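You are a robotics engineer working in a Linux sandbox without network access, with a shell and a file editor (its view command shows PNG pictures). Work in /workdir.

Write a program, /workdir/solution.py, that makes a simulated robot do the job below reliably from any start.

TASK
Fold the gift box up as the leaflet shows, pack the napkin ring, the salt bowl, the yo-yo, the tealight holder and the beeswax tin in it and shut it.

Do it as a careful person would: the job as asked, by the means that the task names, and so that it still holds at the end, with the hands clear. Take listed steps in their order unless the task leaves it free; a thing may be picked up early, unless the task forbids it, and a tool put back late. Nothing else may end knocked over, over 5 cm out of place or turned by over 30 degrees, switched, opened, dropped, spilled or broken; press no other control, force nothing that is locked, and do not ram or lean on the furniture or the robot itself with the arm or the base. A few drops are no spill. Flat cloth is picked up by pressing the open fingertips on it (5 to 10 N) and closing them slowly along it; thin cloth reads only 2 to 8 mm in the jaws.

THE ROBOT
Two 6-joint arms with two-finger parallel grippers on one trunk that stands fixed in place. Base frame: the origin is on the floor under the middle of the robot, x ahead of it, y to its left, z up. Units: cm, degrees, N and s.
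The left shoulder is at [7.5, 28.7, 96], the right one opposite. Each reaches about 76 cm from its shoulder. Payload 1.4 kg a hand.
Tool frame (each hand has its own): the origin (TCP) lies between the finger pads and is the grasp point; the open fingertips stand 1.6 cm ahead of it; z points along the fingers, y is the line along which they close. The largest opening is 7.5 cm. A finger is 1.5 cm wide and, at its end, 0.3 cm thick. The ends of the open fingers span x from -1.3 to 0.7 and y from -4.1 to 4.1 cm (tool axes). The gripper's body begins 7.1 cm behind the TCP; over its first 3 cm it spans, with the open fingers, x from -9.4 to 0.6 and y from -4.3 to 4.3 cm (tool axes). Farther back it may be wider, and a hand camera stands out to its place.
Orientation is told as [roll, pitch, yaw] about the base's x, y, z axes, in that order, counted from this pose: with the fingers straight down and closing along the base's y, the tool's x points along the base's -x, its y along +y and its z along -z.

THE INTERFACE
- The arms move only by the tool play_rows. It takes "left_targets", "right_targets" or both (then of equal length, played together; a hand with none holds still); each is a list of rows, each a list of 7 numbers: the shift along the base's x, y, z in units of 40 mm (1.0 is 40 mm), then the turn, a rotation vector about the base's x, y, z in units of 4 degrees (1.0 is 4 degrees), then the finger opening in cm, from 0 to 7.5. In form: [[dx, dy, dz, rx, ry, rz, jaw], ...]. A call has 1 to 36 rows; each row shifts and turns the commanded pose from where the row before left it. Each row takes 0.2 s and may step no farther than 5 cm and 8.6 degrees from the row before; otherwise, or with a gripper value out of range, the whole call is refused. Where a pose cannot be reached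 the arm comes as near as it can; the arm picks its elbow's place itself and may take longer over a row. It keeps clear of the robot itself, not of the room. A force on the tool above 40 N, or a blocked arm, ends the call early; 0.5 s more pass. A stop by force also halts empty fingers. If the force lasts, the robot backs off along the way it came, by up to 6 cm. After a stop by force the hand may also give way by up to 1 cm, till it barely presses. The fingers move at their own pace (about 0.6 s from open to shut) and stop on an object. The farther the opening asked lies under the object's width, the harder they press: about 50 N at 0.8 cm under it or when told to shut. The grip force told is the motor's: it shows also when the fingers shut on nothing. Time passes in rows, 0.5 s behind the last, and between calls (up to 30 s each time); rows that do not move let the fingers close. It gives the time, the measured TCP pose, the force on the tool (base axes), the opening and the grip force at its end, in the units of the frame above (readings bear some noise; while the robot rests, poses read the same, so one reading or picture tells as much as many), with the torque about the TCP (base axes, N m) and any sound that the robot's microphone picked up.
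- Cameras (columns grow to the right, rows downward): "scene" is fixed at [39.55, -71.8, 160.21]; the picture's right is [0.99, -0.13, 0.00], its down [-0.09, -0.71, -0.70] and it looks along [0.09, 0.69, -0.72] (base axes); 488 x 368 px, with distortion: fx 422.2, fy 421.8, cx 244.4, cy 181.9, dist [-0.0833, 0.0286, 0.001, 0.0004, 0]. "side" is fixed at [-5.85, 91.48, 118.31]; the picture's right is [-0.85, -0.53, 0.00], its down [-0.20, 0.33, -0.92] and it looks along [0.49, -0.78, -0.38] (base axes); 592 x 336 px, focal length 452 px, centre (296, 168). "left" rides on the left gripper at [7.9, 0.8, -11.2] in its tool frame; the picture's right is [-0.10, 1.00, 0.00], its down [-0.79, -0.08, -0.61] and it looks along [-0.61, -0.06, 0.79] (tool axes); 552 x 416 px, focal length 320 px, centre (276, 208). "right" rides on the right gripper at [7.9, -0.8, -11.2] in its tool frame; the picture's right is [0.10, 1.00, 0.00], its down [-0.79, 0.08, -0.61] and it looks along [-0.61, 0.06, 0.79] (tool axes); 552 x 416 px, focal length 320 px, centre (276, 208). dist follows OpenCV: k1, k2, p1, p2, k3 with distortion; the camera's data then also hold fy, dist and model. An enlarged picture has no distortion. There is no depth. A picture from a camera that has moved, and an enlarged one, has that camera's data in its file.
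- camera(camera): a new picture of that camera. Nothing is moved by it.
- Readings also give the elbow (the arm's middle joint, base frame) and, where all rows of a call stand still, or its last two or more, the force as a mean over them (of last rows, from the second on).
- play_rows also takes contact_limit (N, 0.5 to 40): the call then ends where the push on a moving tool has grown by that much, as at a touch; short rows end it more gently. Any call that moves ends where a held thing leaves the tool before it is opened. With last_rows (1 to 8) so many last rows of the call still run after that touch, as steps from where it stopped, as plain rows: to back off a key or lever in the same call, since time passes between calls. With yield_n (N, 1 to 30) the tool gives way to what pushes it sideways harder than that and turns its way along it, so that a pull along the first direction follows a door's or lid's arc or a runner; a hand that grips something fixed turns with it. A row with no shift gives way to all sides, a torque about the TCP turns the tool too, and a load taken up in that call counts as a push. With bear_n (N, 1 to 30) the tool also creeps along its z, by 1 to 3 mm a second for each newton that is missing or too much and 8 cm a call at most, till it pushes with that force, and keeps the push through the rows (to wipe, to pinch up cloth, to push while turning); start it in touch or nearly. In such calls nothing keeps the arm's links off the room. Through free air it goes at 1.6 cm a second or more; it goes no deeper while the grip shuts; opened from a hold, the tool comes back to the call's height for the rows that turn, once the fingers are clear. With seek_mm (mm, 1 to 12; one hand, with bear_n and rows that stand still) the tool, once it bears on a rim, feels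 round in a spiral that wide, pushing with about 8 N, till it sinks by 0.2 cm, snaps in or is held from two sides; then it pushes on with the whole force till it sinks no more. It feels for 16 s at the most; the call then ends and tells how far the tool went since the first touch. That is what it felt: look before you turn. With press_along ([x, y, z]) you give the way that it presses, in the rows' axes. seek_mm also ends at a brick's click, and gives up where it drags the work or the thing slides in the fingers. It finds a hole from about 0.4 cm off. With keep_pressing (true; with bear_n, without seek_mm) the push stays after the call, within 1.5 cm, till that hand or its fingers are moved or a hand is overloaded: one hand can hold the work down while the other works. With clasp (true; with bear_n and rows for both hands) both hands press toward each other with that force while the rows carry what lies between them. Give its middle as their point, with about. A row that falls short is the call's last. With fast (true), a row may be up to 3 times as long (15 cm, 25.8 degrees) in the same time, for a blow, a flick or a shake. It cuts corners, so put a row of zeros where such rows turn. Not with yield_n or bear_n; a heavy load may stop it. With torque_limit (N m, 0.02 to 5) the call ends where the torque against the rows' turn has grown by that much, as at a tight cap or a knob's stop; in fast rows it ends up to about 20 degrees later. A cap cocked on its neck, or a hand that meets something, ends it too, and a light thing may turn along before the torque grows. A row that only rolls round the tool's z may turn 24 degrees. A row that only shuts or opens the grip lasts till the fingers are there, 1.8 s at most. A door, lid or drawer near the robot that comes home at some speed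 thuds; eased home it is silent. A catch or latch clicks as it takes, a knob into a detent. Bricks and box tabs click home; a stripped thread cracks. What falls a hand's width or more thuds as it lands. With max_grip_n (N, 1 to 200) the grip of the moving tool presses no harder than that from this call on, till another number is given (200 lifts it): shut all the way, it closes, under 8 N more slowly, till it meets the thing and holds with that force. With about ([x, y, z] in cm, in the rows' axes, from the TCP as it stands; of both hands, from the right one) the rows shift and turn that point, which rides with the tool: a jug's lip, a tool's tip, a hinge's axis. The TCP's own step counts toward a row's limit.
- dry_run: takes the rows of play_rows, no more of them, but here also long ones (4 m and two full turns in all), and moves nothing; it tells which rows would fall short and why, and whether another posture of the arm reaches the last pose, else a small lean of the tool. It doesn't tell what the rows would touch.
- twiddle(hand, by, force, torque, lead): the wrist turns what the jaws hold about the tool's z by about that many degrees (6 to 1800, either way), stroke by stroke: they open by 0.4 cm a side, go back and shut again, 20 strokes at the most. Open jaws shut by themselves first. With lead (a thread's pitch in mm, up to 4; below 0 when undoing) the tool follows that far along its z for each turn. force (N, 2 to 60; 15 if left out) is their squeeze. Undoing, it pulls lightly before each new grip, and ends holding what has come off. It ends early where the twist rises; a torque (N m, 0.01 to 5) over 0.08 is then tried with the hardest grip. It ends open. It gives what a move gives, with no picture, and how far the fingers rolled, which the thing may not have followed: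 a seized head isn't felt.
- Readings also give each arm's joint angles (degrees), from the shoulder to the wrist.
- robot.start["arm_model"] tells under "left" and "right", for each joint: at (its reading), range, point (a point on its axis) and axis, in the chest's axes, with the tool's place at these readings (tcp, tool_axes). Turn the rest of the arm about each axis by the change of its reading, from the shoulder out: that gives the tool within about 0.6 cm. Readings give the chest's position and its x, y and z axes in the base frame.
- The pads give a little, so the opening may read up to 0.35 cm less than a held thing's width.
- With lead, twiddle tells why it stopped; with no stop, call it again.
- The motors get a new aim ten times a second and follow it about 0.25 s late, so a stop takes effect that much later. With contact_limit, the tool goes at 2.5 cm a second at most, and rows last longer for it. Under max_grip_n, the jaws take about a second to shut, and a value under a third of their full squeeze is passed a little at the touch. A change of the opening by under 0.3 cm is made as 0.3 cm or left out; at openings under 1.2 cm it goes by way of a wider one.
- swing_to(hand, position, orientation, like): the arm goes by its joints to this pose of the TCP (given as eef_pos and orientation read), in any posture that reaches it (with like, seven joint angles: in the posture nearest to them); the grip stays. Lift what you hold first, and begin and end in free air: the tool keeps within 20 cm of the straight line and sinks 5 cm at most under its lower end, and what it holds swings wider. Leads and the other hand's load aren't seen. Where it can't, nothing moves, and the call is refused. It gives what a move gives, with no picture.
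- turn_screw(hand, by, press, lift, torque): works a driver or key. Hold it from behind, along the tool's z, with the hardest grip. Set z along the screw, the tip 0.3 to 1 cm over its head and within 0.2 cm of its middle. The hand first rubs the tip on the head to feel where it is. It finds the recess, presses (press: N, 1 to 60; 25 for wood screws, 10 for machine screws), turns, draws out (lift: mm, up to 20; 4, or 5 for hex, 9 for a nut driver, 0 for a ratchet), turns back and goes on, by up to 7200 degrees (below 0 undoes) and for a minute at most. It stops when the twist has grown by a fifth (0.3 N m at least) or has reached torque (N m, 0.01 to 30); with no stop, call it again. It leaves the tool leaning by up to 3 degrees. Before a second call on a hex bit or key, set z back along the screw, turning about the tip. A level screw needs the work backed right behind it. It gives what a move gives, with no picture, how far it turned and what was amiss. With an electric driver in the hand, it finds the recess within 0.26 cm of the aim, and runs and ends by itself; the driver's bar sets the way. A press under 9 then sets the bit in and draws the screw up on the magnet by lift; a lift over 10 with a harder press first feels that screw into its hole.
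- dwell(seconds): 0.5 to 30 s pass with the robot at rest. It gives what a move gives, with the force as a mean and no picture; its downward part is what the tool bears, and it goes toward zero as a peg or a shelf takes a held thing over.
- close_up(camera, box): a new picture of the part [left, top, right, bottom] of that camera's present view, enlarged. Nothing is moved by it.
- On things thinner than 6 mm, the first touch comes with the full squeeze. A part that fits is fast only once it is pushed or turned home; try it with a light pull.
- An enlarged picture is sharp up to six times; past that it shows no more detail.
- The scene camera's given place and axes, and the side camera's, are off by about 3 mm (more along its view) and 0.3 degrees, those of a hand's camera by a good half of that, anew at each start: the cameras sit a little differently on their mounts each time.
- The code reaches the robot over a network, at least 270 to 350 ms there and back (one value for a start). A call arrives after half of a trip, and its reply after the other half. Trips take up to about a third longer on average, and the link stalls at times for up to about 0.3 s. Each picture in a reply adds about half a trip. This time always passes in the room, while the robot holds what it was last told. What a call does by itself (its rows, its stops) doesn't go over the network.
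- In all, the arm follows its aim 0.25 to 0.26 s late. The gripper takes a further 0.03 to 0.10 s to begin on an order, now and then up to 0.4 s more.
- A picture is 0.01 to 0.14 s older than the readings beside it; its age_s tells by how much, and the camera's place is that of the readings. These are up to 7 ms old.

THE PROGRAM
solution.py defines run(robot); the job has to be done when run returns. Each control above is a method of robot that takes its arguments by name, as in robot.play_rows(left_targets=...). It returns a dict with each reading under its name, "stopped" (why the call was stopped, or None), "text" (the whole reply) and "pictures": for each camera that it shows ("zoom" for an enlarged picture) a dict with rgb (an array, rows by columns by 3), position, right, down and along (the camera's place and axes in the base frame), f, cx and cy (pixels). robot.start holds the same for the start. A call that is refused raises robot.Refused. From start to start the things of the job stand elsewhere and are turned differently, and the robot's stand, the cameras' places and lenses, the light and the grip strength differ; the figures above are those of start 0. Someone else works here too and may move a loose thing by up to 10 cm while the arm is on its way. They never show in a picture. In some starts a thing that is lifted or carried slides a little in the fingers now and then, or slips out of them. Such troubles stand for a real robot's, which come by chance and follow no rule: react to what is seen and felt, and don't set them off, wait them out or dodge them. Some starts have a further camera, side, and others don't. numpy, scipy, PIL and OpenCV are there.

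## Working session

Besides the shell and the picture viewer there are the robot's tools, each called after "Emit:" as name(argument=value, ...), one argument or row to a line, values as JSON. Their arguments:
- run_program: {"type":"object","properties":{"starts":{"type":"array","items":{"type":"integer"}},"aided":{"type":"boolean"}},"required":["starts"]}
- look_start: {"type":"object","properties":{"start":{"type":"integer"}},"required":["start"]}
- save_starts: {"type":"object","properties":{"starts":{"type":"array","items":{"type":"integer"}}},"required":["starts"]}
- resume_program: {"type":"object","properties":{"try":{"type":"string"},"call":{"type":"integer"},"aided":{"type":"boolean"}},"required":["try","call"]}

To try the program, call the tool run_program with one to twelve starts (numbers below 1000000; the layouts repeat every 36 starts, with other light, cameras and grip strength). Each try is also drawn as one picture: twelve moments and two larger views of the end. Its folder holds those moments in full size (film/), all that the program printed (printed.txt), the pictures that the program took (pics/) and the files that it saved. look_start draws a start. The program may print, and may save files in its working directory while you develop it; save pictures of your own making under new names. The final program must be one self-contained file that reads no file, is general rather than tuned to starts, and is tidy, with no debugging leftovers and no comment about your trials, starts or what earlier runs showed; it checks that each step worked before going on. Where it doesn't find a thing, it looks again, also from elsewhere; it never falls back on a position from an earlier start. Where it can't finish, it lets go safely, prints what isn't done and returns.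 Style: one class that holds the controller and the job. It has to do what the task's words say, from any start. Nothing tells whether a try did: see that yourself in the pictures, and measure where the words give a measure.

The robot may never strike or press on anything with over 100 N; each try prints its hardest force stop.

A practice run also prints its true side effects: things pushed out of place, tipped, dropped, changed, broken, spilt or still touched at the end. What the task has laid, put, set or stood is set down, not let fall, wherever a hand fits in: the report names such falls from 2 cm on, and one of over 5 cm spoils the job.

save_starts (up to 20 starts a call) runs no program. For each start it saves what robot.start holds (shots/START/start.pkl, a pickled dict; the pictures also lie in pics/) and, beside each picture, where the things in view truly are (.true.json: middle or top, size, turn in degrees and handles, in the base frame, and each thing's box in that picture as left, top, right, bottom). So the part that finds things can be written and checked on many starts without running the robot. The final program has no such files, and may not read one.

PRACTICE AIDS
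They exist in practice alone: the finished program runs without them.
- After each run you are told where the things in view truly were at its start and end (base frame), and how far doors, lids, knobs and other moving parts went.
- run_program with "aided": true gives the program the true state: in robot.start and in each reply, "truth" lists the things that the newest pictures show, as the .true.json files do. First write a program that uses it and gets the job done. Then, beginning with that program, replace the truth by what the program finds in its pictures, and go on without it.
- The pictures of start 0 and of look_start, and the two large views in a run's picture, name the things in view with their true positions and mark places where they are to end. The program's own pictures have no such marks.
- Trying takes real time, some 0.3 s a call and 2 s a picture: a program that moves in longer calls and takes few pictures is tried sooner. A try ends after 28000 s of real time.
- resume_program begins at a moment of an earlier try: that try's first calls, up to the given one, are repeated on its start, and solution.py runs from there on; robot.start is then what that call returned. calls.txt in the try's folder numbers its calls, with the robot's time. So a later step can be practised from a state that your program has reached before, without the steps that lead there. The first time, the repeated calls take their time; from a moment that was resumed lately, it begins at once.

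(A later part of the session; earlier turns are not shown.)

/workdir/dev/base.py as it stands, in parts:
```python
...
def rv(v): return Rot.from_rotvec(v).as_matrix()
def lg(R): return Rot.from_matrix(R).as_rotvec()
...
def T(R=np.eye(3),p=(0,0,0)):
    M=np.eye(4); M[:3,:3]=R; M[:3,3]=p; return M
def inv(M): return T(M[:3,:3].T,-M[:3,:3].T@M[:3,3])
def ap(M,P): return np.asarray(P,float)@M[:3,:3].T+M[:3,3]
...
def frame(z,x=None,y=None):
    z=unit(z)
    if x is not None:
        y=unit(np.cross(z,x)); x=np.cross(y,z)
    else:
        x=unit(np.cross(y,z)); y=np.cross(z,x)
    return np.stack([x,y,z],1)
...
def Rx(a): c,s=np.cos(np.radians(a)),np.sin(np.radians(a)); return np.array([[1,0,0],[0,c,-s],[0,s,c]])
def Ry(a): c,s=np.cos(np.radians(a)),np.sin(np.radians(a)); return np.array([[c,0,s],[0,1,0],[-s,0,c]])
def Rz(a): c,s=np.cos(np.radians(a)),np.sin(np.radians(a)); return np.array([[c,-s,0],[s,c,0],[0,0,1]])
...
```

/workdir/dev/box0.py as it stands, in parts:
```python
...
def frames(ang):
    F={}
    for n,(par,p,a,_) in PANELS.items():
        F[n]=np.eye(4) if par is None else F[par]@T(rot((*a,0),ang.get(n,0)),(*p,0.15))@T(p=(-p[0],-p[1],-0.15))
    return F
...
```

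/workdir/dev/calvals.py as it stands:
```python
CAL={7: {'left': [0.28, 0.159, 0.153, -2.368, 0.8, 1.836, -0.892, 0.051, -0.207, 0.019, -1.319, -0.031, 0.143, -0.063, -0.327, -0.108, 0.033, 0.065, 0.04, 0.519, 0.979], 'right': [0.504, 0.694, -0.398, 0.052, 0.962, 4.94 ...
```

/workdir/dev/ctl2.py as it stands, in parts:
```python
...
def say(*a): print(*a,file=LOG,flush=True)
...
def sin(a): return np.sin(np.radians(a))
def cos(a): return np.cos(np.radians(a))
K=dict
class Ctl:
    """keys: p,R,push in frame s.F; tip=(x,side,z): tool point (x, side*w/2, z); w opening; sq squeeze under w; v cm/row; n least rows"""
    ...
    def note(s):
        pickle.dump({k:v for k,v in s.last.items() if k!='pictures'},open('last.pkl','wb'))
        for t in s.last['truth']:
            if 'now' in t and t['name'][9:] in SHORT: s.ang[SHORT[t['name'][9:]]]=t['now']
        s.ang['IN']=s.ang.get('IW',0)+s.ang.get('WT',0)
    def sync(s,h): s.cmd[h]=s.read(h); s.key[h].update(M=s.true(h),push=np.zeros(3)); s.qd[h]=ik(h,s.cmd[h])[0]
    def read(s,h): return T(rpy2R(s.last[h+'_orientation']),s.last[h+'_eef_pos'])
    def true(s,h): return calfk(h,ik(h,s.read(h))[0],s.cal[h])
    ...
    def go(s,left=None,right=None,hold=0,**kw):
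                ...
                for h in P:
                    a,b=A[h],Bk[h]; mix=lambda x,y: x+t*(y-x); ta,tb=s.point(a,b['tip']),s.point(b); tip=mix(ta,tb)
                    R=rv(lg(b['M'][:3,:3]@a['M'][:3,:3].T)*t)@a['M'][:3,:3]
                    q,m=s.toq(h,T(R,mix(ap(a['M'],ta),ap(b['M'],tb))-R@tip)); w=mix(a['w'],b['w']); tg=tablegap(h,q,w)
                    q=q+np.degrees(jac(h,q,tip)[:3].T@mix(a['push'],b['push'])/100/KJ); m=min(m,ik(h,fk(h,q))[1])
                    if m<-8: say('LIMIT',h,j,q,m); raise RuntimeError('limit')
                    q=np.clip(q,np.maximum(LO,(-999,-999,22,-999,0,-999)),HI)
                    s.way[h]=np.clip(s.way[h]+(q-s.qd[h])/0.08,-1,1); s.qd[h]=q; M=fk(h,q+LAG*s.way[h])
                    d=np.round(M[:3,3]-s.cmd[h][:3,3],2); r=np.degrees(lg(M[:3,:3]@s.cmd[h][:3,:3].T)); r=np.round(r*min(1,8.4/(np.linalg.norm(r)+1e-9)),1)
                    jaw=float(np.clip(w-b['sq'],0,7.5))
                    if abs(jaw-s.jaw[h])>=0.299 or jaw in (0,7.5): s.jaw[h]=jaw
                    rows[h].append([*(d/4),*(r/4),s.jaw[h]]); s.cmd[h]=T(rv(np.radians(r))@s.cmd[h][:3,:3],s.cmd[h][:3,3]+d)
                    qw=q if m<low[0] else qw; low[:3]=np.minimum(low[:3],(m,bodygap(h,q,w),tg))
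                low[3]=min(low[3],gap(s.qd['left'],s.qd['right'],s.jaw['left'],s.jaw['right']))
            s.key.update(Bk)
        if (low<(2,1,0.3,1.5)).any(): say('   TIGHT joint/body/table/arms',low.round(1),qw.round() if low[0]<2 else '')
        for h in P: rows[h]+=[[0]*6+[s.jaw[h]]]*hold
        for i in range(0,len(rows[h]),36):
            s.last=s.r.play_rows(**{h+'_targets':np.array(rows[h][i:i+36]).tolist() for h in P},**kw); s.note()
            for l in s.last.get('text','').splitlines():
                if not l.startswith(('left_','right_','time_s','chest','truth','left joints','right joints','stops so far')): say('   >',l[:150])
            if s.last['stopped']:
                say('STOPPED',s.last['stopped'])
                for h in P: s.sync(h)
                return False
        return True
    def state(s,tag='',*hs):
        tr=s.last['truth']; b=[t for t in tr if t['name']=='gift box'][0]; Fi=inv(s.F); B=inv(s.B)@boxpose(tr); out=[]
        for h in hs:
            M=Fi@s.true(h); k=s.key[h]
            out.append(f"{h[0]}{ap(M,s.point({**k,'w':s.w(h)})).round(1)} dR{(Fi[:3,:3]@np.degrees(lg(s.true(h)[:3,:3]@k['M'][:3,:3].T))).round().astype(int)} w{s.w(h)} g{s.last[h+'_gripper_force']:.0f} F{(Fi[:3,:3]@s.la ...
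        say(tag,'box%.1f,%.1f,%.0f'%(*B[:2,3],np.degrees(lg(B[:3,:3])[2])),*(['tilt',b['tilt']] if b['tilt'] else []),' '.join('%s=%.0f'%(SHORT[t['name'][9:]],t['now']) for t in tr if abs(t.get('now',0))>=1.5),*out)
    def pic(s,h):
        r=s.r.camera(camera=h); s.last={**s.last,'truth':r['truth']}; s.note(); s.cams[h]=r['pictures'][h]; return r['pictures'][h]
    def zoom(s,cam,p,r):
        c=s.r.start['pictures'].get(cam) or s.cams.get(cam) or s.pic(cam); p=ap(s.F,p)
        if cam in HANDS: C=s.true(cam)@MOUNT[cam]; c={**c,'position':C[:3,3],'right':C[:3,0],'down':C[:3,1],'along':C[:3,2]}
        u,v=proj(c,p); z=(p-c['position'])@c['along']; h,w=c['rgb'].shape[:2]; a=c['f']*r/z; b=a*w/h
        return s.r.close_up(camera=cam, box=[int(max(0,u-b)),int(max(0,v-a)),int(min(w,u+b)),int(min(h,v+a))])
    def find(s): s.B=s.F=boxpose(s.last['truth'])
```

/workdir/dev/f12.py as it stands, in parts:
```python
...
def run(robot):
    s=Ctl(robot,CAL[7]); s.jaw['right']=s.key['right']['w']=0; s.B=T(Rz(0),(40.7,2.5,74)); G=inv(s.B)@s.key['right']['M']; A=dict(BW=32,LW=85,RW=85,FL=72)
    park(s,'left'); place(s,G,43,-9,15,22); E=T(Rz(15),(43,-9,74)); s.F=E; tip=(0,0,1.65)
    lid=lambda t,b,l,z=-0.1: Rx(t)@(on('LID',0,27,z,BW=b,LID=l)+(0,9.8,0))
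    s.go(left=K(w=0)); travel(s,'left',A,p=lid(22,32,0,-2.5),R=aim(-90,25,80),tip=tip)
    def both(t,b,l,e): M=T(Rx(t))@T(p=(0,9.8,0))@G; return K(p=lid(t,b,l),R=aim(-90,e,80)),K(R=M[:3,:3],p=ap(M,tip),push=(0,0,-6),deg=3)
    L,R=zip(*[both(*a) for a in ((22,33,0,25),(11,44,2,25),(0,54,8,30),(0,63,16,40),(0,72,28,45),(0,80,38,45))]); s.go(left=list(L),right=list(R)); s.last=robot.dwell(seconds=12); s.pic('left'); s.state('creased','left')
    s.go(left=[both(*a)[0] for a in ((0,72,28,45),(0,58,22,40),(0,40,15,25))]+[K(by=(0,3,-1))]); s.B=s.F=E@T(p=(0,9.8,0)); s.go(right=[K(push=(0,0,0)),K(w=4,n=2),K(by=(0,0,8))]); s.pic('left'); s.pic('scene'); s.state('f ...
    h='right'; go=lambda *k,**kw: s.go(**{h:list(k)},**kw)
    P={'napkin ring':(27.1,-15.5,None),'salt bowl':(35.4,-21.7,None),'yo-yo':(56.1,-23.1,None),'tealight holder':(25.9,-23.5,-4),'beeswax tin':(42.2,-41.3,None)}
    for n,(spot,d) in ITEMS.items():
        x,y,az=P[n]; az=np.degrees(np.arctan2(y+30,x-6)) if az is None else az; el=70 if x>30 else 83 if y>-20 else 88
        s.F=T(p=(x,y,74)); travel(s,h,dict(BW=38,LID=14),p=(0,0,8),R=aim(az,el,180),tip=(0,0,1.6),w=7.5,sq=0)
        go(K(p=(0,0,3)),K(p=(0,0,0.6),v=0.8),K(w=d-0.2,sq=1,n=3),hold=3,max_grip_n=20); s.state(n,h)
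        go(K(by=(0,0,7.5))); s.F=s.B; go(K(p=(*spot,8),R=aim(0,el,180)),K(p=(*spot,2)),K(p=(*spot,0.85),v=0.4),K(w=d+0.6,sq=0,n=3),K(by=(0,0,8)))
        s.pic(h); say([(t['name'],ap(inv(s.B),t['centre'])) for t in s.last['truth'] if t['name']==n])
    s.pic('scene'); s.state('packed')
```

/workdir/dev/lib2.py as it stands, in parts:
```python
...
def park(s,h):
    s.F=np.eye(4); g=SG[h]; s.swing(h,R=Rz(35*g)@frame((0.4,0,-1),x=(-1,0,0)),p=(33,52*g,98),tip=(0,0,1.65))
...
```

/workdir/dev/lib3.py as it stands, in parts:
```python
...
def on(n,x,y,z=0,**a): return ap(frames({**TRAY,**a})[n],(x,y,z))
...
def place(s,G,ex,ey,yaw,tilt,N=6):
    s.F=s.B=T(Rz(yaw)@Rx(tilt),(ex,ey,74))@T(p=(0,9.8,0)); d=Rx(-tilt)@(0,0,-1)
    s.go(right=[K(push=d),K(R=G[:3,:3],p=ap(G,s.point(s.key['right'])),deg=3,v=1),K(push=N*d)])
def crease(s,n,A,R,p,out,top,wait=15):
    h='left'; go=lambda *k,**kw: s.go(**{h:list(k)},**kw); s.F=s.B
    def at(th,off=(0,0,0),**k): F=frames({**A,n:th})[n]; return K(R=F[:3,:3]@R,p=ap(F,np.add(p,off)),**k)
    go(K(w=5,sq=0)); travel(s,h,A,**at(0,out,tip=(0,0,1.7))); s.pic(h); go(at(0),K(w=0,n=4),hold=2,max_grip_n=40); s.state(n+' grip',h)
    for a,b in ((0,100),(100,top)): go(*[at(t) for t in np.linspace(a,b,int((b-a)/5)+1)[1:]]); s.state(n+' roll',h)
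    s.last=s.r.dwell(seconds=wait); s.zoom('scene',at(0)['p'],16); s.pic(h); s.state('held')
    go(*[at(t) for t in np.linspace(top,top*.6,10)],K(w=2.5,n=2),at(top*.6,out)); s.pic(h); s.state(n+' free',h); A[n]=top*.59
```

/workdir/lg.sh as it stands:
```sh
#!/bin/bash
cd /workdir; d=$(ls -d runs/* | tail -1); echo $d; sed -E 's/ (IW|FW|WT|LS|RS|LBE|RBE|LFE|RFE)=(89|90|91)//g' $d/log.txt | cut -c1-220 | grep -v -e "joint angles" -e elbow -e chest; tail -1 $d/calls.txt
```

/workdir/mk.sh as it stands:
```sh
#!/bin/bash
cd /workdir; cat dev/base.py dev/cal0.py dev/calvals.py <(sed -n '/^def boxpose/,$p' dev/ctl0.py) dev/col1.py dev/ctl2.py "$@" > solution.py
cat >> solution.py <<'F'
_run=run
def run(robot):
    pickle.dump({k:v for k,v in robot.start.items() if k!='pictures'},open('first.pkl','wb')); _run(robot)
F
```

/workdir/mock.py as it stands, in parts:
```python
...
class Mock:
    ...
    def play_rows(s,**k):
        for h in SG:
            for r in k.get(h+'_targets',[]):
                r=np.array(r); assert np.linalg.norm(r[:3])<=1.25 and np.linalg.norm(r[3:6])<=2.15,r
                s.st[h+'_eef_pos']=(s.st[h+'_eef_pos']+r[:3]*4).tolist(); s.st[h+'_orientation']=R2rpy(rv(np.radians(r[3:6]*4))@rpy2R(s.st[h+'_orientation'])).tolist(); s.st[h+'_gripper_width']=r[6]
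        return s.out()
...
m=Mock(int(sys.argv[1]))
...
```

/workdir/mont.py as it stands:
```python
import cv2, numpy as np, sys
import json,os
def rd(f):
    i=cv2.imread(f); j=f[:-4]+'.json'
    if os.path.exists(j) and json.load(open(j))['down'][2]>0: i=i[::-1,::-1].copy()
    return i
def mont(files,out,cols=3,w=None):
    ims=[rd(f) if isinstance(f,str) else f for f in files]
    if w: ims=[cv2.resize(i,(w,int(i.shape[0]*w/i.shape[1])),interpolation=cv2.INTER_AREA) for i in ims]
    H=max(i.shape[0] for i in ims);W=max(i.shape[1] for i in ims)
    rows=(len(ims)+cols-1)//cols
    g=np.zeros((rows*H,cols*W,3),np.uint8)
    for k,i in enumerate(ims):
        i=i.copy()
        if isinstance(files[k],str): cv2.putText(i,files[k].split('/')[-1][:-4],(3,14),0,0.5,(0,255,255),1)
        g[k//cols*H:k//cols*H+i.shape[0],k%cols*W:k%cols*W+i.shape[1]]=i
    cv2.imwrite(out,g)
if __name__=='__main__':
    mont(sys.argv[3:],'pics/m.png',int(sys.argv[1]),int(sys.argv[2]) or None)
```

```bash
cd /workdir && ./lg.sh
```

```text
runs/064_start1
   TIGHT joint/body/table/arms [ 0.1  6.9  9.3 32.8] [ 28.  15. 139.  23.  89. 118.]
carried box-0.6,0.2,0 LS=80 LBE=-2
   TIGHT joint/body/table/arms [-3.9  1.8  2.3 32.9] [ 16.  74.  68.  73.  81. 102.]
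   > stopped in row 29 (left hand): the force on the tool passed its limit at 45 N (the readings are from after the stop); the commanded pose is now the me
STOPPED stopped in row 29 (left hand): the force on the tool passed its limit at 45 N (the readings are from after the stop); the commanded pose is now the measured one
in box-0.4,0.1,0 LS=141 LBE=-12 LFE=-11
4 box-0.2,0.0,0 LS=143 LBE=-14 LFE=-14
   TIGHT joint/body/table/arms [-0.6  5.3  2.8 32.5] [ 29.  17. 142.  19.  89. 118.]
   > left hand out of reach, approached as far as the arm can: row 10 (row 10: joint 6 at its end (1 is at the shoulder); short by 0.4 cm and 2.0 degrees)
free box0.2,0.1,1 LS=84
later box0.2,0.1,1 LS=84
   TIGHT joint/body/table/arms [-4.1  2.   2.3 32.9] [ 16.  75.  68.  74.  81. 103.]
   > stopped in row 4 (left hand): the force on the tool passed its limit at 66 N (the readings are from after the stop); the commanded pose is now the mea
STOPPED stopped in row 4 (left hand): the force on the tool passed its limit at 66 N (the readings are from after the stop); the commanded pose is now the measured one
in box0.2,-0.1,0 LS=84
30 box0.2,-0.1,0 LS=84
   TIGHT joint/body/table/arms [-4.5  1.5  7.6 31.1] [ 32.  12. 149.  15.  89. 118.]
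free box-1.0,-0.3,-1 LS=84
later box-1.0,-0.3,-1 LS=84
   TIGHT joint/body/table/arms [-2.2  1.   2.3 31.6] [ 17.  73.  71.  72.  81. 102.]
   > stopped in row 31 (left hand): the force on the tool passed its limit at 56 N (the readings are from after the stop); the commanded pose is now the me
STOPPED stopped in row 31 (left hand): the force on the tool passed its limit at 56 N (the readings are from after the stop); the commanded pose is now the measured one
in box0.3,-0.2,0 LS=143 LFE=-16 LBE=-17
90 box0.5,-0.3,0 LS=143 LFE=-17 LBE=-17
90 box0.6,-0.4,0 LS=143 LFE=-16 LBE=-17
90 box0.6,-0.4,0 LS=143 LFE=-16 LBE=-16
   TIGHT joint/body/table/arms [-1.   5.2  2.6 31.9] [ 30.  17. 141.  19.  89. 118.]
   > left hand out of reach, approached as far as the arm can: row 10 (row 10: joint 6 at its end (1 is at the shoulder); short by 0.8 cm and 6.0 degrees)
free box1.0,-0.3,0 LS=85 LBE=-6 LFE=-6
later box1.0,-0.3,0 LS=85 LBE=-6 LFE=-6
35 290.9 s dwell
```

```bash
cd /workdir
cat >> dev/lib3.py <<'E'
def pinch(s,n,A,g,b=4.8,sl=1.8,top=158):
    h='left'; go=lambda *k,**kw: s.go(**{h:list(k)},**kw); s.F=s.B@frames(A)['LID']
    def key(b,phi,w,y=28.7,z=0): return K(R=Ry(g*phi)@frame((0,-1,0),x=(-g,0,0)),tip=(0.6,g,1.7),p=(g*(8.7-b),y,z),w=w)
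    def at(th):
        u,z=b+4.09*cos(th),0.25+4.09*sin(th); phi=max(0,np.degrees(np.arctan2(u,z)-np.arcsin(min(1,sl/np.hypot(u,z))))); return key(b,phi,u*sin(phi)+z*cos(phi))
    go(K(by=(0,4.5,0)),key(2.5,10,7.5,39,-1.5),key(2.5,10,7.5,z=-1.3),key(b,35,7.5,z=-0.3)); s.state('in',h)
    for ths in ((85,95,105),(115,125,135),(142,148,153,top)): go(*[{**at(t),'n':2} for t in ths],max_grip_n=25); s.pic(h); s.state(ths[-1],h)
    s.last=s.r.dwell(seconds=6); s.state('held',h)
    go(*[at(t) for t in (140,125,110,95)],key(3,15,7.5,z=-1),key(3,15,7.5,39,-1)); s.pic(h); s.state('free'); A[n]=93
E
cat > dev/f11.py <<'E'
def run(robot):
    s=Ctl(robot,CAL[7]); s.jaw['right']=s.key['right']['w']=0
    G=inv(T(Rz(1.1)@Rx(15),(38.5,-2.6,74))@T(p=(0,9.8,0)))@s.key['right']['M']; A=dict(BW=31)
    s.F=np.eye(4); s.go(left=K(by=(0,5,0))); park(s,'left')
    place(s,G,41,-8,30,30); s.pic('scene'); say([(t['name'],t['centre']) for t in s.last['truth'] if 'lid' in t['name']],ap(s.B,on('LID',0,23.7,**A)))
    crease(s,'LW',A,frame((0,-1,0),y=(0,0,1)),(-11.1,29.3,0.15),(0,5.5,0),143,6); pinch(s,'LW',A,-1)
    crease(s,'RW',A,frame((0,-1,0),y=(0,0,-1)),(11.1,29.3,0.15),(0,5.5,0),143,6); pinch(s,'RW',A,1)
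    park(s,'left'); place(s,G,41,-6,0,0); A['BW']=33
    crease(s,'FL',A,frame((sin(40),-cos(40),0),y=(0,0,-1)),(3,34.5,0.15),(-2,4.5,0),120,6)
E
./mk.sh dev/lib2.py dev/box0.py dev/lib3.py dev/f11.py; time python3 mock.py 7 56;  python3 -c "
exec(open('dev/base.py').read()); print(frame((0,-1,0),x=(-1,0,0))[:,1], Ry(30)@(0,0,1))"
```

```text
LW free box6.0,3.5,-28 tilt 15 FW=90 IW=91 WT=89 LS=90 RS=89 LID=-2 LBE=91 l[-8.9 30.2 15.3] dR[0 0 0] w2.5 g0 F[-1  0 -1]
LIMIT left 3 [  53.64  -31.64  124.93   59.88   85.32 -126.62] -8.624258188489875
    go(K(by=(0,4.5,0)),key(2.5,10,7.5,39,-1.5),key(2.5,10,7.5,z=-1.3),key(b,35,7.5,z=-0.3)); s.state('in',h)
    ~~^^^^^^^^^^^^^^^^^^^^^^^^^^^^^^^^^^^^^^^^^^^^^^^^^^^^^^^^^^^^^^^^^^^^^^^^^^^^^^^^^^^^^
  File "/workdir/solution.py", line 330, in <lambda>
    h='left'; go=lambda *k,**kw: s.go(**{h:list(k)},**kw); s.F=s.B@frames(A)['LID']
                                 ~~~~^^^^^^^^^^^^^^^^^^^^
  File "/workdir/solution.py", line 165, in go
    if m<-8: say('LIMIT',h,j,q,m); raise RuntimeError('limit')
                                   ^^^^^^^^^^^^^^^^^^^^^^^^^^^
RuntimeError: limit

[-0. -0. -1.] [0.5  0.   0.87]
real	0m0.965s
user	0m1.005s
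sys	0m0.071s
```

```bash
cd /workdir && sed -i 's/41,-8,30,30/43,-9,39,30/' dev/f11.py
./mk.sh dev/lib2.py dev/box0.py dev/lib3.py dev/f11.py; time python3 mock.py 7 56
```

```text
mock ok 60 calls
real	0m1.643s
user	0m1.786s
sys	0m0.052s
```

Emit:
resume_program(
  try="053_start7",
  call=154,
  aided=true,
)

```text
start 7: the program ran to its end; ended at 628 s after 60 calls; force stops 0; side effects: gift box front is still touched; gift box inner is still touched; picture: runs/065_start7/film.png
truly, at the start (base frame, cm): gift box middle [42.7, 7.7, 74.1], turned 23.0 degrees; napkin ring middle [27.1, -15.5, 75.2], turned 51.0 degrees; gift box inside top [42.7, 7.9, 74.3], turned 23.0 degrees; salt bowl middle [35.4, -21.7, 75.2], turned -157.0 degrees; yo-yo middle [56.1, -23.1, 75.2], turned 11.0 degrees; tealight holder middle [25.9, -23.5, 75.2], turned -94.0 degrees; beeswax tin middle [42.2, -41.3, 75.0], turned 75.0 degrees; gift box left side middle [32.1, 3.1, 74.1], turned to 0.0 degrees (shut 90.0, open 0.0); gift box left front ear middle [37.0, -8.1, 74.1], turned to -0.0 degrees (shut 90.0, open 0.0); gift box left back ear middle [27.3, 14.2, 74.1], turned to 0.0 degrees (shut 90.0, open 0.0); gift box front wall middle [47.6, -3.4, 74.1], turned to -0.0 degrees (shut 90.0, open 0.0); gift box back wall middle [37.9, 18.8, 74.1], turned to -0.0 degrees (shut 90.0, open 0.0); gift box wall top middle [48.7, -6.0, 74.1], turned to -0.0 degrees (shut 90.0, open 0.0); gift box inner wall middle [49.8, -8.5, 74.1], turned to 0.0 degrees (shut 90.0, open 0.0); gift box left lid wing middle [23.5, 25.6, 74.1], turned to 0.0 degrees (shut 90.0, open 0.0); gift box right side middle [53.4, 12.3, 74.1], turned to 0.0 degrees (shut 90.0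, open 0.0)
truly, at the end (base frame, cm): gift box middle [40.7, 4.4, 74.2], turned -1.0 degrees; napkin ring middle [27.1, -15.5, 75.2], turned 51.0 degrees; gift box inside top [40.7, 4.5, 74.4], turned -1.0 degrees; salt bowl middle [35.4, -21.7, 75.2], turned -157.0 degrees; yo-yo middle [56.1, -23.1, 75.2], turned 11.0 degrees; tealight holder middle [25.9, -23.5, 75.2], turned -94.0 degrees; beeswax tin middle [42.2, -41.3, 75.0], turned 75.0 degrees; gift box front wall middle [40.4, -5.3, 76.7], turned to 90.0 degrees (shut 90.0, open 0.0); gift box inner wall middle [40.4, -4.6, 76.7], turned to 91.1 degrees (shut 90.0, open 0.0); gift box wall top middle [40.4, -4.9, 79.1], turned to 89.5 degrees (shut 90.0, open 0.0); gift box lid flap middle [41.2, 32.8, 89.1], turned to 69.2 degrees (shut 90.0, open 0.0); gift box left side middle [31.5, 4.6, 76.6], turned to 90.5 degrees (shut 90.0, open 0.0); gift box lid middle [41.1, 25.7, 82.1], turned to -0.4 degrees (shut 90.0, open 0.0); gift box right side middle [49.8, 4.2, 76.7], turned to 89.2 degrees (shut 90.0, open 0.0); gift box right lid wing middle [49.6, 24.7, 83.9], turned to 95.4 degrees (shut 90.0, open 0.0); gift box left lid wing middle [32.1, 25.1, 83.8], turned to 81.7 degrees (shut 90.0, open 0.0)
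truly, parts that move: gift box left side turns from 90 (shut) to 0 (open) degrees: 0 at the start, 0 to 90.5 on the way, 90.5 at the end; gift box left front ear turns from 90 (shut) to 0 (open) degrees: -0 at the start, -0 to 89.7 on the way, 89.6 at the end; gift box left back ear turns from 90 (shut) to 0 (open) degrees: 0 at the start, 0 to 90.9 on the way, 90.9 at the end; gift box front wall turns from 90 (shut) to 0 (open) degrees: -0 at the start, -0 to 90.1 on the way, 90 at the end; gift box back wall turns from 90 (shut) to 0 (open) degrees: -0 at the start, -0 to 38.5 on the way, 35.4 at the end; gift box wall top turns from 90 (shut) to 0 (open) degrees: -0 at the start, -0 to 89.8 on the way, 89.5 at the end; gift box inner wall turns from 90 (shut) to 0 (open) degrees: 0 at the start, 0 to 91.3 on the way, 91.1 at the end; gift box left lid wing turns from 90 (shut) to 0 (open) degrees: 0 at the start, -0.1 to 138.5 on the way, 81.7 at the end
```

```bash
cd /workdir && ./lg.sh
```

```text
runs/065_start7
[('gift box lid', [26.8, 10.5, 95.6])] [28.08  9.43 96.07]
LW grip box-0.5,-1.0,-0 tilt 29 LID=-6 l[-11.1  26.4   9.6] dR[2 0 0] w0.24 g34 F[0 1 0]
LW roll box-0.5,-1.1,-1 tilt 30 LW=99 LID=-4 l[-8.5 25.5 11.6] dR[ 1  0 -1] w0.24 g33 F[ 0  0 -2]
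LW roll box-0.4,-1.1,-1 tilt 30 LW=138 FL=-16 LID=-5 l[-7.2 26.2 10.6] dR[ 2 -3 -3] w0.24 g35 F[-1 -1  0]
held box-0.4,-1.1,-1 tilt 30 LW=138 FL=-16 LID=-5
LW free box-0.4,-1.1,-1 tilt 30 FL=-5 LW=82 LID=-2 l[-8.8 30.1 15.2] dR[0 0 0] w2.54 g0 F[ 2 -1 -2]
in box-0.4,-1.1,-1 tilt 29 LW=82 FL=-5 LID=-2 l[-4.  28.7 -0.3] dR[0 0 0] w7.51 g0 F[-1  0  1]
   > stopped in row 6 (left hand): the held thing left the tool; the commanded pose is now the measured one
STOPPED stopped in row 6 (left hand): the held thing left the tool; the commanded pose is now the measured one
105 box-0.4,-1.1,-1 tilt 29 LW=103 FL=-5 l[-4.1 28.7  0. ] dR[0 0 0] w5.32 g3 F[-1  0  0]
135 box-0.3,-1.1,-1 tilt 29 LW=129 FL=-10 LID=-4 l[-3.9 28.7 -0.6] dR[1 1 0] w3.4 g14 F[-2  2  0]
158 box-0.3,-1.1,-1 tilt 29 LW=129 FL=-9 LID=-4 l[-3.9 28.7 -1. ] dR[ 1 -1  0] w3.38 g22 F[0 0 2]
held box-0.3,-1.1,-1 tilt 28 LW=129 FL=-9 LID=-4 l[-3.9 28.7 -1. ] dR[ 1 -1  0] w3.38 g22 F[-1  0  0]
free box-0.3,-1.2,-1 tilt 28 FL=-5 LW=82 LID=-2
RW grip box-0.3,-1.2,-1 tilt 28 FL=-5 LID=-5 l[11.1 26.4  9.8] dR[1 0 0] w0.24 g34 F[0 1 0]
RW roll box-0.3,-1.2,-1 tilt 29 RW=97 FL=-5 LID=-3 l[ 8.2 25.4 11.9] dR[1 1 0] w0.24 g34 F[ 1 -1  2]
RW roll box-0.2,-1.1,-1 tilt 29 RW=139 FL=-17 LID=-3 l[ 6.7 26.  11. ] dR[1 2 0] w0.24 g33 F[ 0  0 -2]
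held box-0.2,-1.1,-1 tilt 29 RW=139 FL=-16 LID=-3 LW=82
RW free box-0.3,-1.2,-1 tilt 29 RW=82 LID=-2 l[ 9.  29.9 15.1] dR[0 0 0] w2.51 g0 F[ 1  0 -1]
in box-0.6,-1.4,-0 tilt 27 RW=82 LID=-2 LW=82 l[ 4.1 28.8 -0.2] dR[-1  0  1] w7.51 g0 F[1 0 1]
   > stopped in row 6 (left hand): the held thing left the tool; the commanded pose is now the measured one
STOPPED stopped in row 6 (left hand): the held thing left the tool; the commanded pose is now the measured one
105 box-0.6,-1.4,-0 tilt 27 RW=97 l[ 4.2 28.7  0.2] dR[0 0 0] w5.29 g4 F[0 2 0]
135 box-0.6,-1.4,-0 tilt 27 RW=126 l[ 4.  28.8  0.1] dR[-1 -2  0] w3.62 g20 F[-1  1  0]
   > stopped in row 8 (left hand): the held thing left the tool; the commanded pose is now the measured one
STOPPED stopped in row 8 (left hand): the held thing left the tool; the commanded pose is now the measured one
158 box-0.5,-1.4,-0 tilt 27 RW=160 LID=-2 l[ 3.7 29.  -0. ] dR[0 0 0] w1.73 g3 F[ 0  1 -1]
held box-0.5,-1.4,-0 tilt 27 RW=160 LID=-2 l[ 3.6 29.  -0. ] dR[0 0 0] w1.73 g3 F[1 0 1]
free box-0.4,-1.4,-1 tilt 27 RW=95
FL grip box-0.6,0.6,-2 RW=95 LW=82 l[ 2.9 30.5 13.4] dR[0 0 0] w0.24 g33 F[0 1 1]
FL roll box-0.4,0.6,-2 FL=98 LID=2 RW=95 LW=82 l[ 3.1 28.2 14.2] dR[ 1  0 -1] w0.24 g33 F[-2  2  1]
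FL roll box-0.4,0.5,-2 FL=118 LID=2 RW=95 LW=82 l[ 2.9 27.9 13.8] dR[1 0 0] w0.24 g33 F[1 2 2]
held box-0.4,0.5,-2 FL=118 RW=95 LW=82
FL free box-0.3,0.6,-1 FL=69 RW=95 LW=82 l[ 1.  27.5 18.8] dR[0 0 0] w2.54 g0 F[-1  0 -1]
214 627.5 s camera
```

```bash
cd /workdir && python3 - <<'E'
s=open('dev/ctl2.py').read()
a=s.index("                    d=np.round(M[:3,3]-s.cmd[h][:3,3],2)"); b=s.index("                    qw=q if m<low[0]")
s=s[:a]+'''                    jaw=float(np.clip(w-b['sq'],0,7.5))
                    if abs(jaw-s.jaw[h])>=0.299 or jaw in (0,7.5): s.jaw[h]=jaw
                    rows[h].append((M,s.jaw[h]))
'''+s[b:]
a=s.index("        for h in P: rows[h]+=[[0]*6"); b=s.index("    def state(")
s=s[:a]+'''        for h in P: rows[h]+=[rows[h][-1]]*hold
        i=0
        while i<len(rows[h]):
            s.last=s.r.play_rows(**{h+'_targets':[s.row(h,*a) for a in rows[h][i:i+36]] for h in P},**kw); s.note()
            for l in s.last.get('text','').splitlines():
                if not l.startswith(('left_','right_','time_s','chest','truth','left joints','right joints','stops so far')): say('   >',l[:100])
            if s.last['stopped']:
                if 'left the tool' in s.last['stopped']:
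                    import re; m=re.search(r'row (\\d+)',s.last['stopped']); i+=int(m[1])-1 if m else 36
                    for h in P: s.cmd[h]=s.read(h)
                    continue
                for h in P: s.sync(h)
                return False
            i+=36
        return True
    def row(s,h,M,jaw):
        d=M[:3,3]-s.cmd[h][:3,3]; d=np.round(d*min(1,4.9/(np.linalg.norm(d)+1e-9)),2); r=np.degrees(lg(M[:3,:3]@s.cmd[h][:3,:3].T)); r=np.round(r*min(1,8.4/(np.linalg.norm(r)+1e-9)),1)
        s.cmd[h]=T(rv(np.radians(r))@s.cmd[h][:3,:3],s.cmd[h][:3,3]+d); return np.r_[d/4,r/4,jaw].tolist()
'''+s[b:]
open('dev/ctl2.py','w').write(s)
s=open('dev/lib3.py').read()
a=s.index("    go(K(by=(0,4.5,0)),key(2.5"); 
s=s[:a]+'''    go(K(by=(0,4.5,0)),key(2.5,10,7.5,39,-1.5),key(2.5,10,7.5,z=-1.3),key(b,40,7.5,z=-0.3)); s.state('in',h)
    def shut(phi,w): return {**key(b,phi,w),'sq':w-1.6,'deg':3}
    go(shut(40,6.6),hold=2,max_grip_n=12); s.state('bit',h)
    go(shut(30,5.2),shut(20,3.9),max_grip_n=12); s.state('20',h)
    go(shut(10,3),shut(0,2),hold=3,max_grip_n=12); s.state('0',h)
    s.last=s.r.dwell(seconds=6); s.state('held',h)
    go({**key(b,5,3.5),'sq':0},key(4,15,7.5,z=-1),key(3,15,7.5,z=-1),key(3,15,7.5,39,-1)); s.pic(h); s.state('free'); A[n]=93
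'''
open('dev/lib3.py','w').write(s)
E
sed -i 's/(38.5,-2.6,74)/(38.2,-2.0,74)/' dev/f11.py; ./mk.sh dev/lib2.py dev/box0.py dev/lib3.py dev/f11.py; time python3 mock.py 7 56
```

```text
LW free box7.4,4.3,-37 tilt 15 FW=90 IW=91 WT=89 LS=90 RS=89 LID=-2 LB
   TIGHT joint/body/table/arms [-0.2  7.9 14.6 15.9] [  66.  -25.  122
--
in box7.4,4.3,-37 tilt 15 FW=90 IW=91 WT=89 LS=90 RS=89 LID=-2 LBE=91 
   TIGHT joint/body/table/arms [-0.9  8.7 14.6 19.4] [  65.  -25.  122
--
bit box7.4,4.3,-37 tilt 15 FW=90 IW=91 WT=89 LS=90 RS=89 LID=-2 LBE=91
   TIGHT joint/body/table/arms [ 1.3  8.9 14.6 19. ] [  64.  -25.  122
mock ok 54 calls
real	0m1.618s
user	0m1.660s
sys	0m0.064s
```

Emit:
resume_program(
  try="053_start7",
  call=154,
  aided=true,
)

```text
start 7: the program ran to its end; ended at 623 s after 54 calls; force stops 0; side effects: gift box front is still touched; gift box inner is still touched; picture: runs/066_start7/film.png
truly, at the start (base frame, cm): gift box middle [42.7, 7.7, 74.1], turned 23.0 degrees; napkin ring middle [27.1, -15.5, 75.2], turned 51.0 degrees; gift box inside top [42.7, 7.9, 74.3], turned 23.0 degrees; salt bowl middle [35.4, -21.7, 75.2], turned -157.0 degrees; yo-yo middle [56.1, -23.1, 75.2], turned 11.0 degrees; tealight holder middle [25.9, -23.5, 75.2], turned -94.0 degrees; beeswax tin middle [42.2, -41.3, 75.0], turned 75.0 degrees; gift box left side middle [32.1, 3.1, 74.1], turned to 0.0 degrees (shut 90.0, open 0.0); gift box left front ear middle [37.0, -8.1, 74.1], turned to -0.0 degrees (shut 90.0, open 0.0); gift box left back ear middle [27.3, 14.2, 74.1], turned to 0.0 degrees (shut 90.0, open 0.0); gift box front wall middle [47.6, -3.4, 74.1], turned to -0.0 degrees (shut 90.0, open 0.0); gift box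 back wall middle [37.9, 18.8, 74.1], turned to -0.0 degrees (shut 90.0, open 0.0); gift box wall top middle [48.7, -6.0, 74.1], turned to -0.0 degrees (shut 90.0, open 0.0); gift box inner wall middle [49.8, -8.5, 74.1], turned to 0.0 degrees (shut 90.0, open 0.0); gift box left lid wing middle [23.5, 25.6, 74.1], turned to 0.0 degrees (shut 90.0, open 0.0); gift box right side middle [53.4, 12.3, 74.1], turned to 0.0 degrees (shut 90.0, open 0.0)
truly, at the end (base frame, cm): gift box middle [41.3, 3.0, 74.1], turned 1.0 degrees; napkin ring middle [27.1, -15.5, 75.2], turned 51.0 degrees; gift box inside top [41.3, 3.1, 74.3], turned 1.0 degrees; salt bowl middle [35.4, -21.7, 75.2], turned -157.0 degrees; yo-yo middle [56.1, -23.1, 75.2], turned 11.0 degrees; tealight holder middle [25.9, -23.5, 75.2], turned -94.0 degrees; beeswax tin middle [42.2, -41.3, 75.0], turned 75.0 degrees; gift box front wall middle [41.4, -6.7, 76.6], turned to 90.5 degrees (shut 90.0, open 0.0); gift box wall top middle [41.4, -6.3, 79.0], turned to 90.5 degrees (shut 90.0, open 0.0); gift box lid flap middle [41.0, 32.0, 88.3], turned to 69.9 degrees (shut 90.0, open 0.0); gift box left side middle [32.2, 2.9, 76.6], turned to 90.5 degrees (shut 90.0, open 0.0); gift box right side middle [50.5, 3.1, 76.6], turned to 89.3 degrees (shut 90.0, open 0.0); gift box lid middle [41.1, 24.6, 81.6], turned to -0.6 degrees (shut 90.0, open 0.0); gift box right lid wing middle [49.6, 23.9, 83.4], turned to 95.4 degrees (shut 90.0, open 0.0); gift box left lid wing middle [32.2, 23.8, 83.4], turned to 82.6 degrees (shut 90.0, open 0.0); gift box left back ear middle [34.8, 12.2, 76.6], turned to 90.9 degrees (shut 90.0, open 0.0)
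truly, parts that move: gift box left side turns from 90 (shut) to 0 (open) degrees: 0 at the start, 0 to 90.5 on the way, 90.5 at the end; gift box left front ear turns from 90 (shut) to 0 (open) degrees: -0 at the start, -0 to 89.6 on the way, 89.6 at the end; gift box left back ear turns from 90 (shut) to 0 (open) degrees: 0 at the start, 0 to 90.9 on the way, 90.9 at the end; gift box front wall turns from 90 (shut) to 0 (open) degrees: -0 at the start, -0 to 90.5 on the way, 90.5 at the end; gift box back wall turns from 90 (shut) to 0 (open) degrees: -0 at the start, -0 to 37.4 on the way, 35.7 at the end; gift box wall top turns from 90 (shut) to 0 (open) degrees: -0 at the start, -0 to 90.5 on the way, 90.5 at the end; gift box inner wall turns from 90 (shut) to 0 (open) degrees: 0 at the start, 0 to 91.3 on the way, 90.2 at the end; gift box left lid wing turns from 90 (shut) to 0 (open) degrees: 0 at the start, 0 to 140 on the way, 82.6 at the end
```

```bash
cd /workdir && ./lg.sh | grep -v -e roll -e grip | cut -c1-140
```

```text
runs/066_start7
[('gift box lid', [27.5, 10.4, 95.8])] [28.08  9.43 96.07]
held box-0.3,-1.4,-0 tilt 30 LW=140 FL=-10 LID=-3
LW free box-0.3,-1.4,-0 tilt 30 LW=83 LID=-2 l[-8.9 30.1 15.2] dR[0 0 0] w2.51 g0 F[ 0  0 -1]
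   TIGHT joint/body/table/arms [-0.2  7.9 14.6 15.9] [  66.  -25.  122.   56.   95. -118.]
in box-0.3,-1.4,-1 tilt 29 LW=83 FL=-2 LID=-2 l[-4.  28.7 -0.4] dR[0 0 0] w7.51 g0 F[0 0 0]
   TIGHT joint/body/table/arms [-0.9  8.7 14.6 19.4] [  65.  -25.  122.   56.   95. -118.]
bit box-0.3,-1.4,-0 tilt 29 LW=85 FL=-2 LID=-2 l[-4.2 28.8 -0. ] dR[0 2 0] w6.4 g6 F[0 1 0]
   TIGHT joint/body/table/arms [ 1.3  8.9 14.6 19. ] [  64.  -25.  122.   56.   95. -117.]
20 box-0.2,-1.4,-1 tilt 29 LW=118 FL=-6 LID=-3 l[-4.  28.7 -0.6] dR[ 1  1 -1] w4.46 g7 F[-1  2 -2]
0 box-0.2,-1.4,-1 tilt 29 LW=129 FL=-6 LID=-4 l[-4.1 28.7 -1. ] dR[ 1 -1 -1] w3.4 g11 F[0 0 0]
held box-0.2,-1.4,-1 tilt 29 LW=129 FL=-6 LID=-4 l[-4.1 28.7 -1. ] dR[ 1 -1 -1] w3.4 g10 F[0 0 0]
free box-0.2,-1.4,-1 tilt 29 LW=83 LID=-2
held box-0.2,-1.5,-1 tilt 30 RW=140 FL=-14 LID=-2 LW=83
RW free box-0.3,-1.4,-0 tilt 30 RW=82 LID=-2 l[ 9.  29.9 15.1] dR[0 0 0] w2.51 g0 F[-1  0 -1]
in box-0.3,-1.4,-1 tilt 28 RW=82 LID=-2 LW=83 l[ 4.3 29.   0.1] dR[-1  0  1] w7.48 g0 F[ 0  1 -1]
bit box-0.3,-1.4,-1 tilt 28 RW=85 LW=83 l[ 4.5 29.   0.6] dR[-1 -1  1] w6.05 g5 F[0 2 1]
20 box-0.4,-1.5,-0 tilt 28 RW=136 LW=83 l[ 4.4 28.9  0.7] dR[-1 -1  1] w3.27 g3 F[-1  2 -1]
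0 box-0.4,-1.4,0 tilt 28 RW=160 FL=2 LW=83 l[ 4.7 28.9  0.6] dR[-1  0  2] w1.7 g2 F[1 2 0]
held box-0.4,-1.5,-0 tilt 28 RW=160 FL=2 LW=83 l[ 4.7 28.9  0.6] dR[-1  0  2] w1.7 g2 F[2 2 0]
free box-0.3,-1.5,-0 tilt 28 RW=95 LID=-2
held box0.3,-0.9,1 FL=119 RW=95 LW=83
FL free box0.3,-0.8,1 FL=70 RW=95 LW=83 l[ 0.9 27.6 18.7] dR[0 0 0] w2.54 g0 F[ 0  1 -1]
208 622.4 s camera
```

```bash
cd /workdir && grep dwell runs/066_start7/calls.txt | tail -5; cat > dev/f15.py <<'E'
def run(robot):
    s=Ctl(robot,CAL[7]); s.F=np.eye(4); p=s.true('left')[:3,3]; s.zoom('scene',p,7); s.zoom('side',p,7); s.pic('left')
E
./mk.sh dev/lib2.py dev/box0.py dev/lib3.py dev/f15.py
```

```text
166 493.2 s dwell
175 521.4 s dwell
184 554.2 s dwell
193 583.2 s dwell
204 616.8 s dwell
```

Emit:
resume_program(
  try="066_start7",
  call=175,
  aided=true,
)

```text
start 7: the program ran to its end; ended at 524 s after 5 calls; force stops 0; side effects: gift box front is still touched; gift box inner is still touched; gift box lid is still touched; gift box left dust is still touched; gift box flap is still touched; picture: runs/067_start7/film.png
truly, at the start (base frame, cm): gift box middle [42.7, 7.7, 74.1], turned 23.0 degrees; napkin ring middle [27.1, -15.5, 75.2], turned 51.0 degrees; gift box inside top [42.7, 7.9, 74.3], turned 23.0 degrees; salt bowl middle [35.4, -21.7, 75.2], turned -157.0 degrees; yo-yo middle [56.1, -23.1, 75.2], turned 11.0 degrees; tealight holder middle [25.9, -23.5, 75.2], turned -94.0 degrees; beeswax tin middle [42.2, -41.3, 75.0], turned 75.0 degrees; gift box left side middle [32.1, 3.1, 74.1], turned to 0.0 degrees (shut 90.0, open 0.0); gift box left front ear middle [37.0, -8.1, 74.1], turned to -0.0 degrees (shut 90.0, open 0.0); gift box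 left back ear middle [27.3, 14.2, 74.1], turned to 0.0 degrees (shut 90.0, open 0.0); gift box front wall middle [47.6, -3.4, 74.1], turned to -0.0 degrees (shut 90.0, open 0.0); gift box back wall middle [37.9, 18.8, 74.1], turned to -0.0 degrees (shut 90.0, open 0.0); gift box wall top middle [48.7, -6.0, 74.1], turned to -0.0 degrees (shut 90.0, open 0.0); gift box inner wall middle [49.8, -8.5, 74.1], turned to 0.0 degrees (shut 90.0, open 0.0); gift box left lid wing middle [23.5, 25.6, 74.1], turned to 0.0 degrees (shut 90.0, open 0.0); gift box right side middle [53.4, 12.3, 74.1], turned to 0.0 degrees (shut 90.0, open 0.0)
truly, at the end (base frame, cm): gift box middle [36.9, -1.9, 78.8], turned 38.0 degrees; napkin ring middle [27.1, -15.5, 75.2], turned 51.0 degrees; gift box inside top [36.9, -1.8, 79.1], turned 38.0 degrees; salt bowl middle [35.4, -21.7, 75.2], turned -157.0 degrees; yo-yo middle [56.1, -23.1, 75.2], turned 11.0 degrees; tealight holder middle [25.9, -23.5, 75.2], turned -94.0 degrees; beeswax tin middle [42.2, -41.3, 75.0], turned 75.0 degrees; gift box front wall middle [42.9, -9.5, 76.3], turned to 89.5 degrees (shut 90.0, open 0.0); gift box inner wall middle [42.6, -9.0, 76.6], turned to 91.1 degrees (shut 90.0, open 0.0); gift box wall top middle [43.5, -10.2, 78.6], turned to 89.6 degrees (shut 90.0, open 0.0); gift box left front ear middle [37.8, -13.0, 76.4], turned to 89.6 degrees (shut 90.0, open 0.0); gift box left lid wing middle [22.6, 4.3, 97.0], turned to 129.3 degrees (shut 90.0, open 0.0); gift box lid flap middle [24.3, 14.2, 105.7], turned to -6.3 degrees (shut 90.0, open 0.0); gift box lid middle [27.7, 9.9, 96.0], turned to -3.7 degrees (shut 90.0, open 0.0); gift box left side middle [30.5, -8.4, 81.0], turned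 to 90.5 degrees (shut 90.0, open 0.0); gift box right side middle [44.9, 2.9, 81.0], turned to 89.2 degrees (shut 90.0, open 0.0)
truly, parts that move: gift box left side turns from 90 (shut) to 0 (open) degrees: 0 at the start, 0 to 90.5 on the way, 90.5 at the end; gift box left front ear turns from 90 (shut) to 0 (open) degrees: -0 at the start, -0 to 89.6 on the way, 89.6 at the end; gift box left back ear turns from 90 (shut) to 0 (open) degrees: 0 at the start, 0 to 90.9 on the way, 90.9 at the end; gift box front wall turns from 90 (shut) to 0 (open) degrees: -0 at the start, -0 to 90 on the way, 89.5 at the end; gift box back wall turns from 90 (shut) to 0 (open) degrees: -0 at the start, -0 to 32.9 on the way, 32.9 at the end; gift box wall top turns from 90 (shut) to 0 (open) degrees: -0 at the start, -0 to 89.7 on the way, 89.6 at the end; gift box inner wall turns from 90 (shut) to 0 (open) degrees: 0 at the start, 0 to 91.3 on the way, 91.1 at the end; gift box left lid wing turns from 90 (shut) to 0 (open) degrees: 0 at the start, 0 to 140 on the way, 129.3 at the end
```

```bash
cd /workdir && d=$(ls -d runs/* | tail -1); python3 mont.py 3 550 $(ls $d/pics/*.png | tail -3)
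```

```text
(no output)
```

View /workdir/pics/m.png

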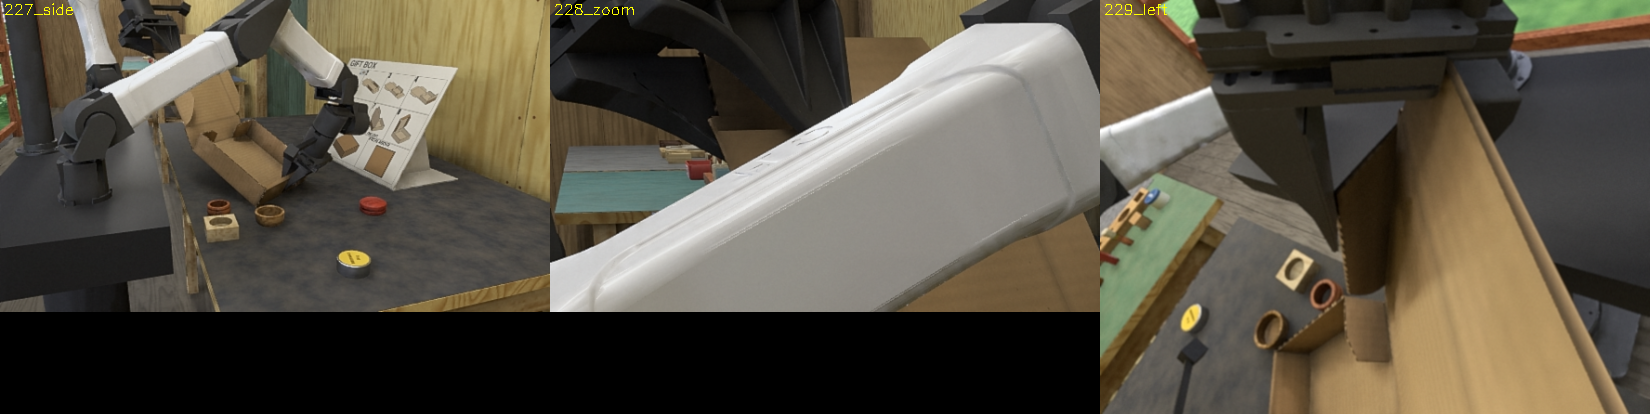

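```bash
cd /workdir && sed -i 's/b=4.8,sl=1.8/b=4.2,sl=1.8/; s/w,y=28.7,z=0/w,y=29,z=0/; s/go(shut(40,6.6)/go(shut(40,6.1)/; s/shut(30,5.2),shut(20,3.9)/shut(30,4.7),shut(20,3.4)/; s/shut(10,3),shut(0,2)/shut(10,2.3),shut(0,1.7)/' dev/lib3.py; python3 - <<'E'
a=open('dev/f11.py').read().replace('(38.2,-2.0,74)','(38.3,-1.1,74)')
b=open('dev/f12.py').read()
head,body=b.split("def run(robot):\n"); body=body.split("\n",1)[1]
body=body.replace("(27.1,-15.5,None)","(27.1,-15.5,65)")
open('dev/f16.py','w').write(head+a+"    s.pic('scene'); s.find(); G=inv(s.B)@s.key['right']['M']; A['BW']=32\n"+body)
E
./mk.sh dev/lib2.py dev/box0.py dev/lib3.py dev/f16.py; time python3 mock.py 7 56
```

```text
   > taken
LIMIT right 0 [ 49.58  76.45  13.76  75.4  102.6   42.55] -44.31009796633788
LW free box7.4,4.3,-37 tilt 15 FW=90 IW=91 WT=89 LS=90 RS=89 LID=-2 LB
   TIGHT joint/body/table/arms [ 1.4  7.7 14.6 16.5] [  67.  -24.  121
--
in box7.4,4.3,-37 tilt 15 FW=90 IW=91 WT=89 LS=90 RS=89 LID=-2 LBE=91 
   TIGHT joint/body/table/arms [ 0.4  8.3 14.6 19.9] [  66.  -25.  122
--
   > taken
   TIGHT joint/body/table/arms [ 1.5  7.7  8.4 10. ] [47. 67. 30. 78. 
--
   > taken
   TIGHT joint/body/table/arms [32.9  0.3  7.6 40.8] 
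    go(K(by=(0,0,7.5))); s.F=s.B; go(K(p=(*spot,8),R=aim(0,el,180)),K(p=(*spot,2)),K(p=(*spot,0.85),v=0.4),K(w=d+0.6,sq=0,n=3),K(by=(0,0,8)))
                                  ~~^^^^^^^^^^^^^^^^^^^^^^^^^^^^^^^^^^^^^^^^^^^^^^^^^^^^^^^^^^^^^^^^^^^^^^^^^^^^^^^^^^^^^^^^^^^^^^^^^^^^^^^^^
  File "/workdir/solution.py", line 365, in <lambda>
    h='right'; go=lambda *k,**kw: s.go(**{h:list(k)},**kw)
                                  ~~~~^^^^^^^^^^^^^^^^^^^^
  File "/workdir/solution.py", line 165, in go
    if m<-8: say('LIMIT',h,j,q,m); raise RuntimeError('limit')
                                   ^^^^^^^^^^^^^^^^^^^^^^^^^^^
RuntimeError: limit

real	0m5.149s
user	0m4.097s
sys	0m0.196s
```

```bash
cd /workdir && sed -i "s/    def find(s): s.B=s.F=boxpose(s.last\['truth'\])/    def find(s): s.B=s.F=s.B if 'Mock' in str(type(s.r)) else boxpose(s.last['truth'])/" dev/ctl2.py
./mk.sh dev/lib2.py dev/box0.py dev/lib3.py dev/f16.py; python3 mock.py 7 56 | grep -e mock -e LIMIT -e TIGHT
```

```text
   TIGHT joint/body/table/arms [ 1.4  7.7 14.6 16.5] [  67.  -24.  121
   TIGHT joint/body/table/arms [ 0.4  8.3 14.6 19.9] [  66.  -25.  122
   TIGHT joint/body/table/arms [32.9  0.3  7.6 40.8] 
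mock ok 93 calls
```

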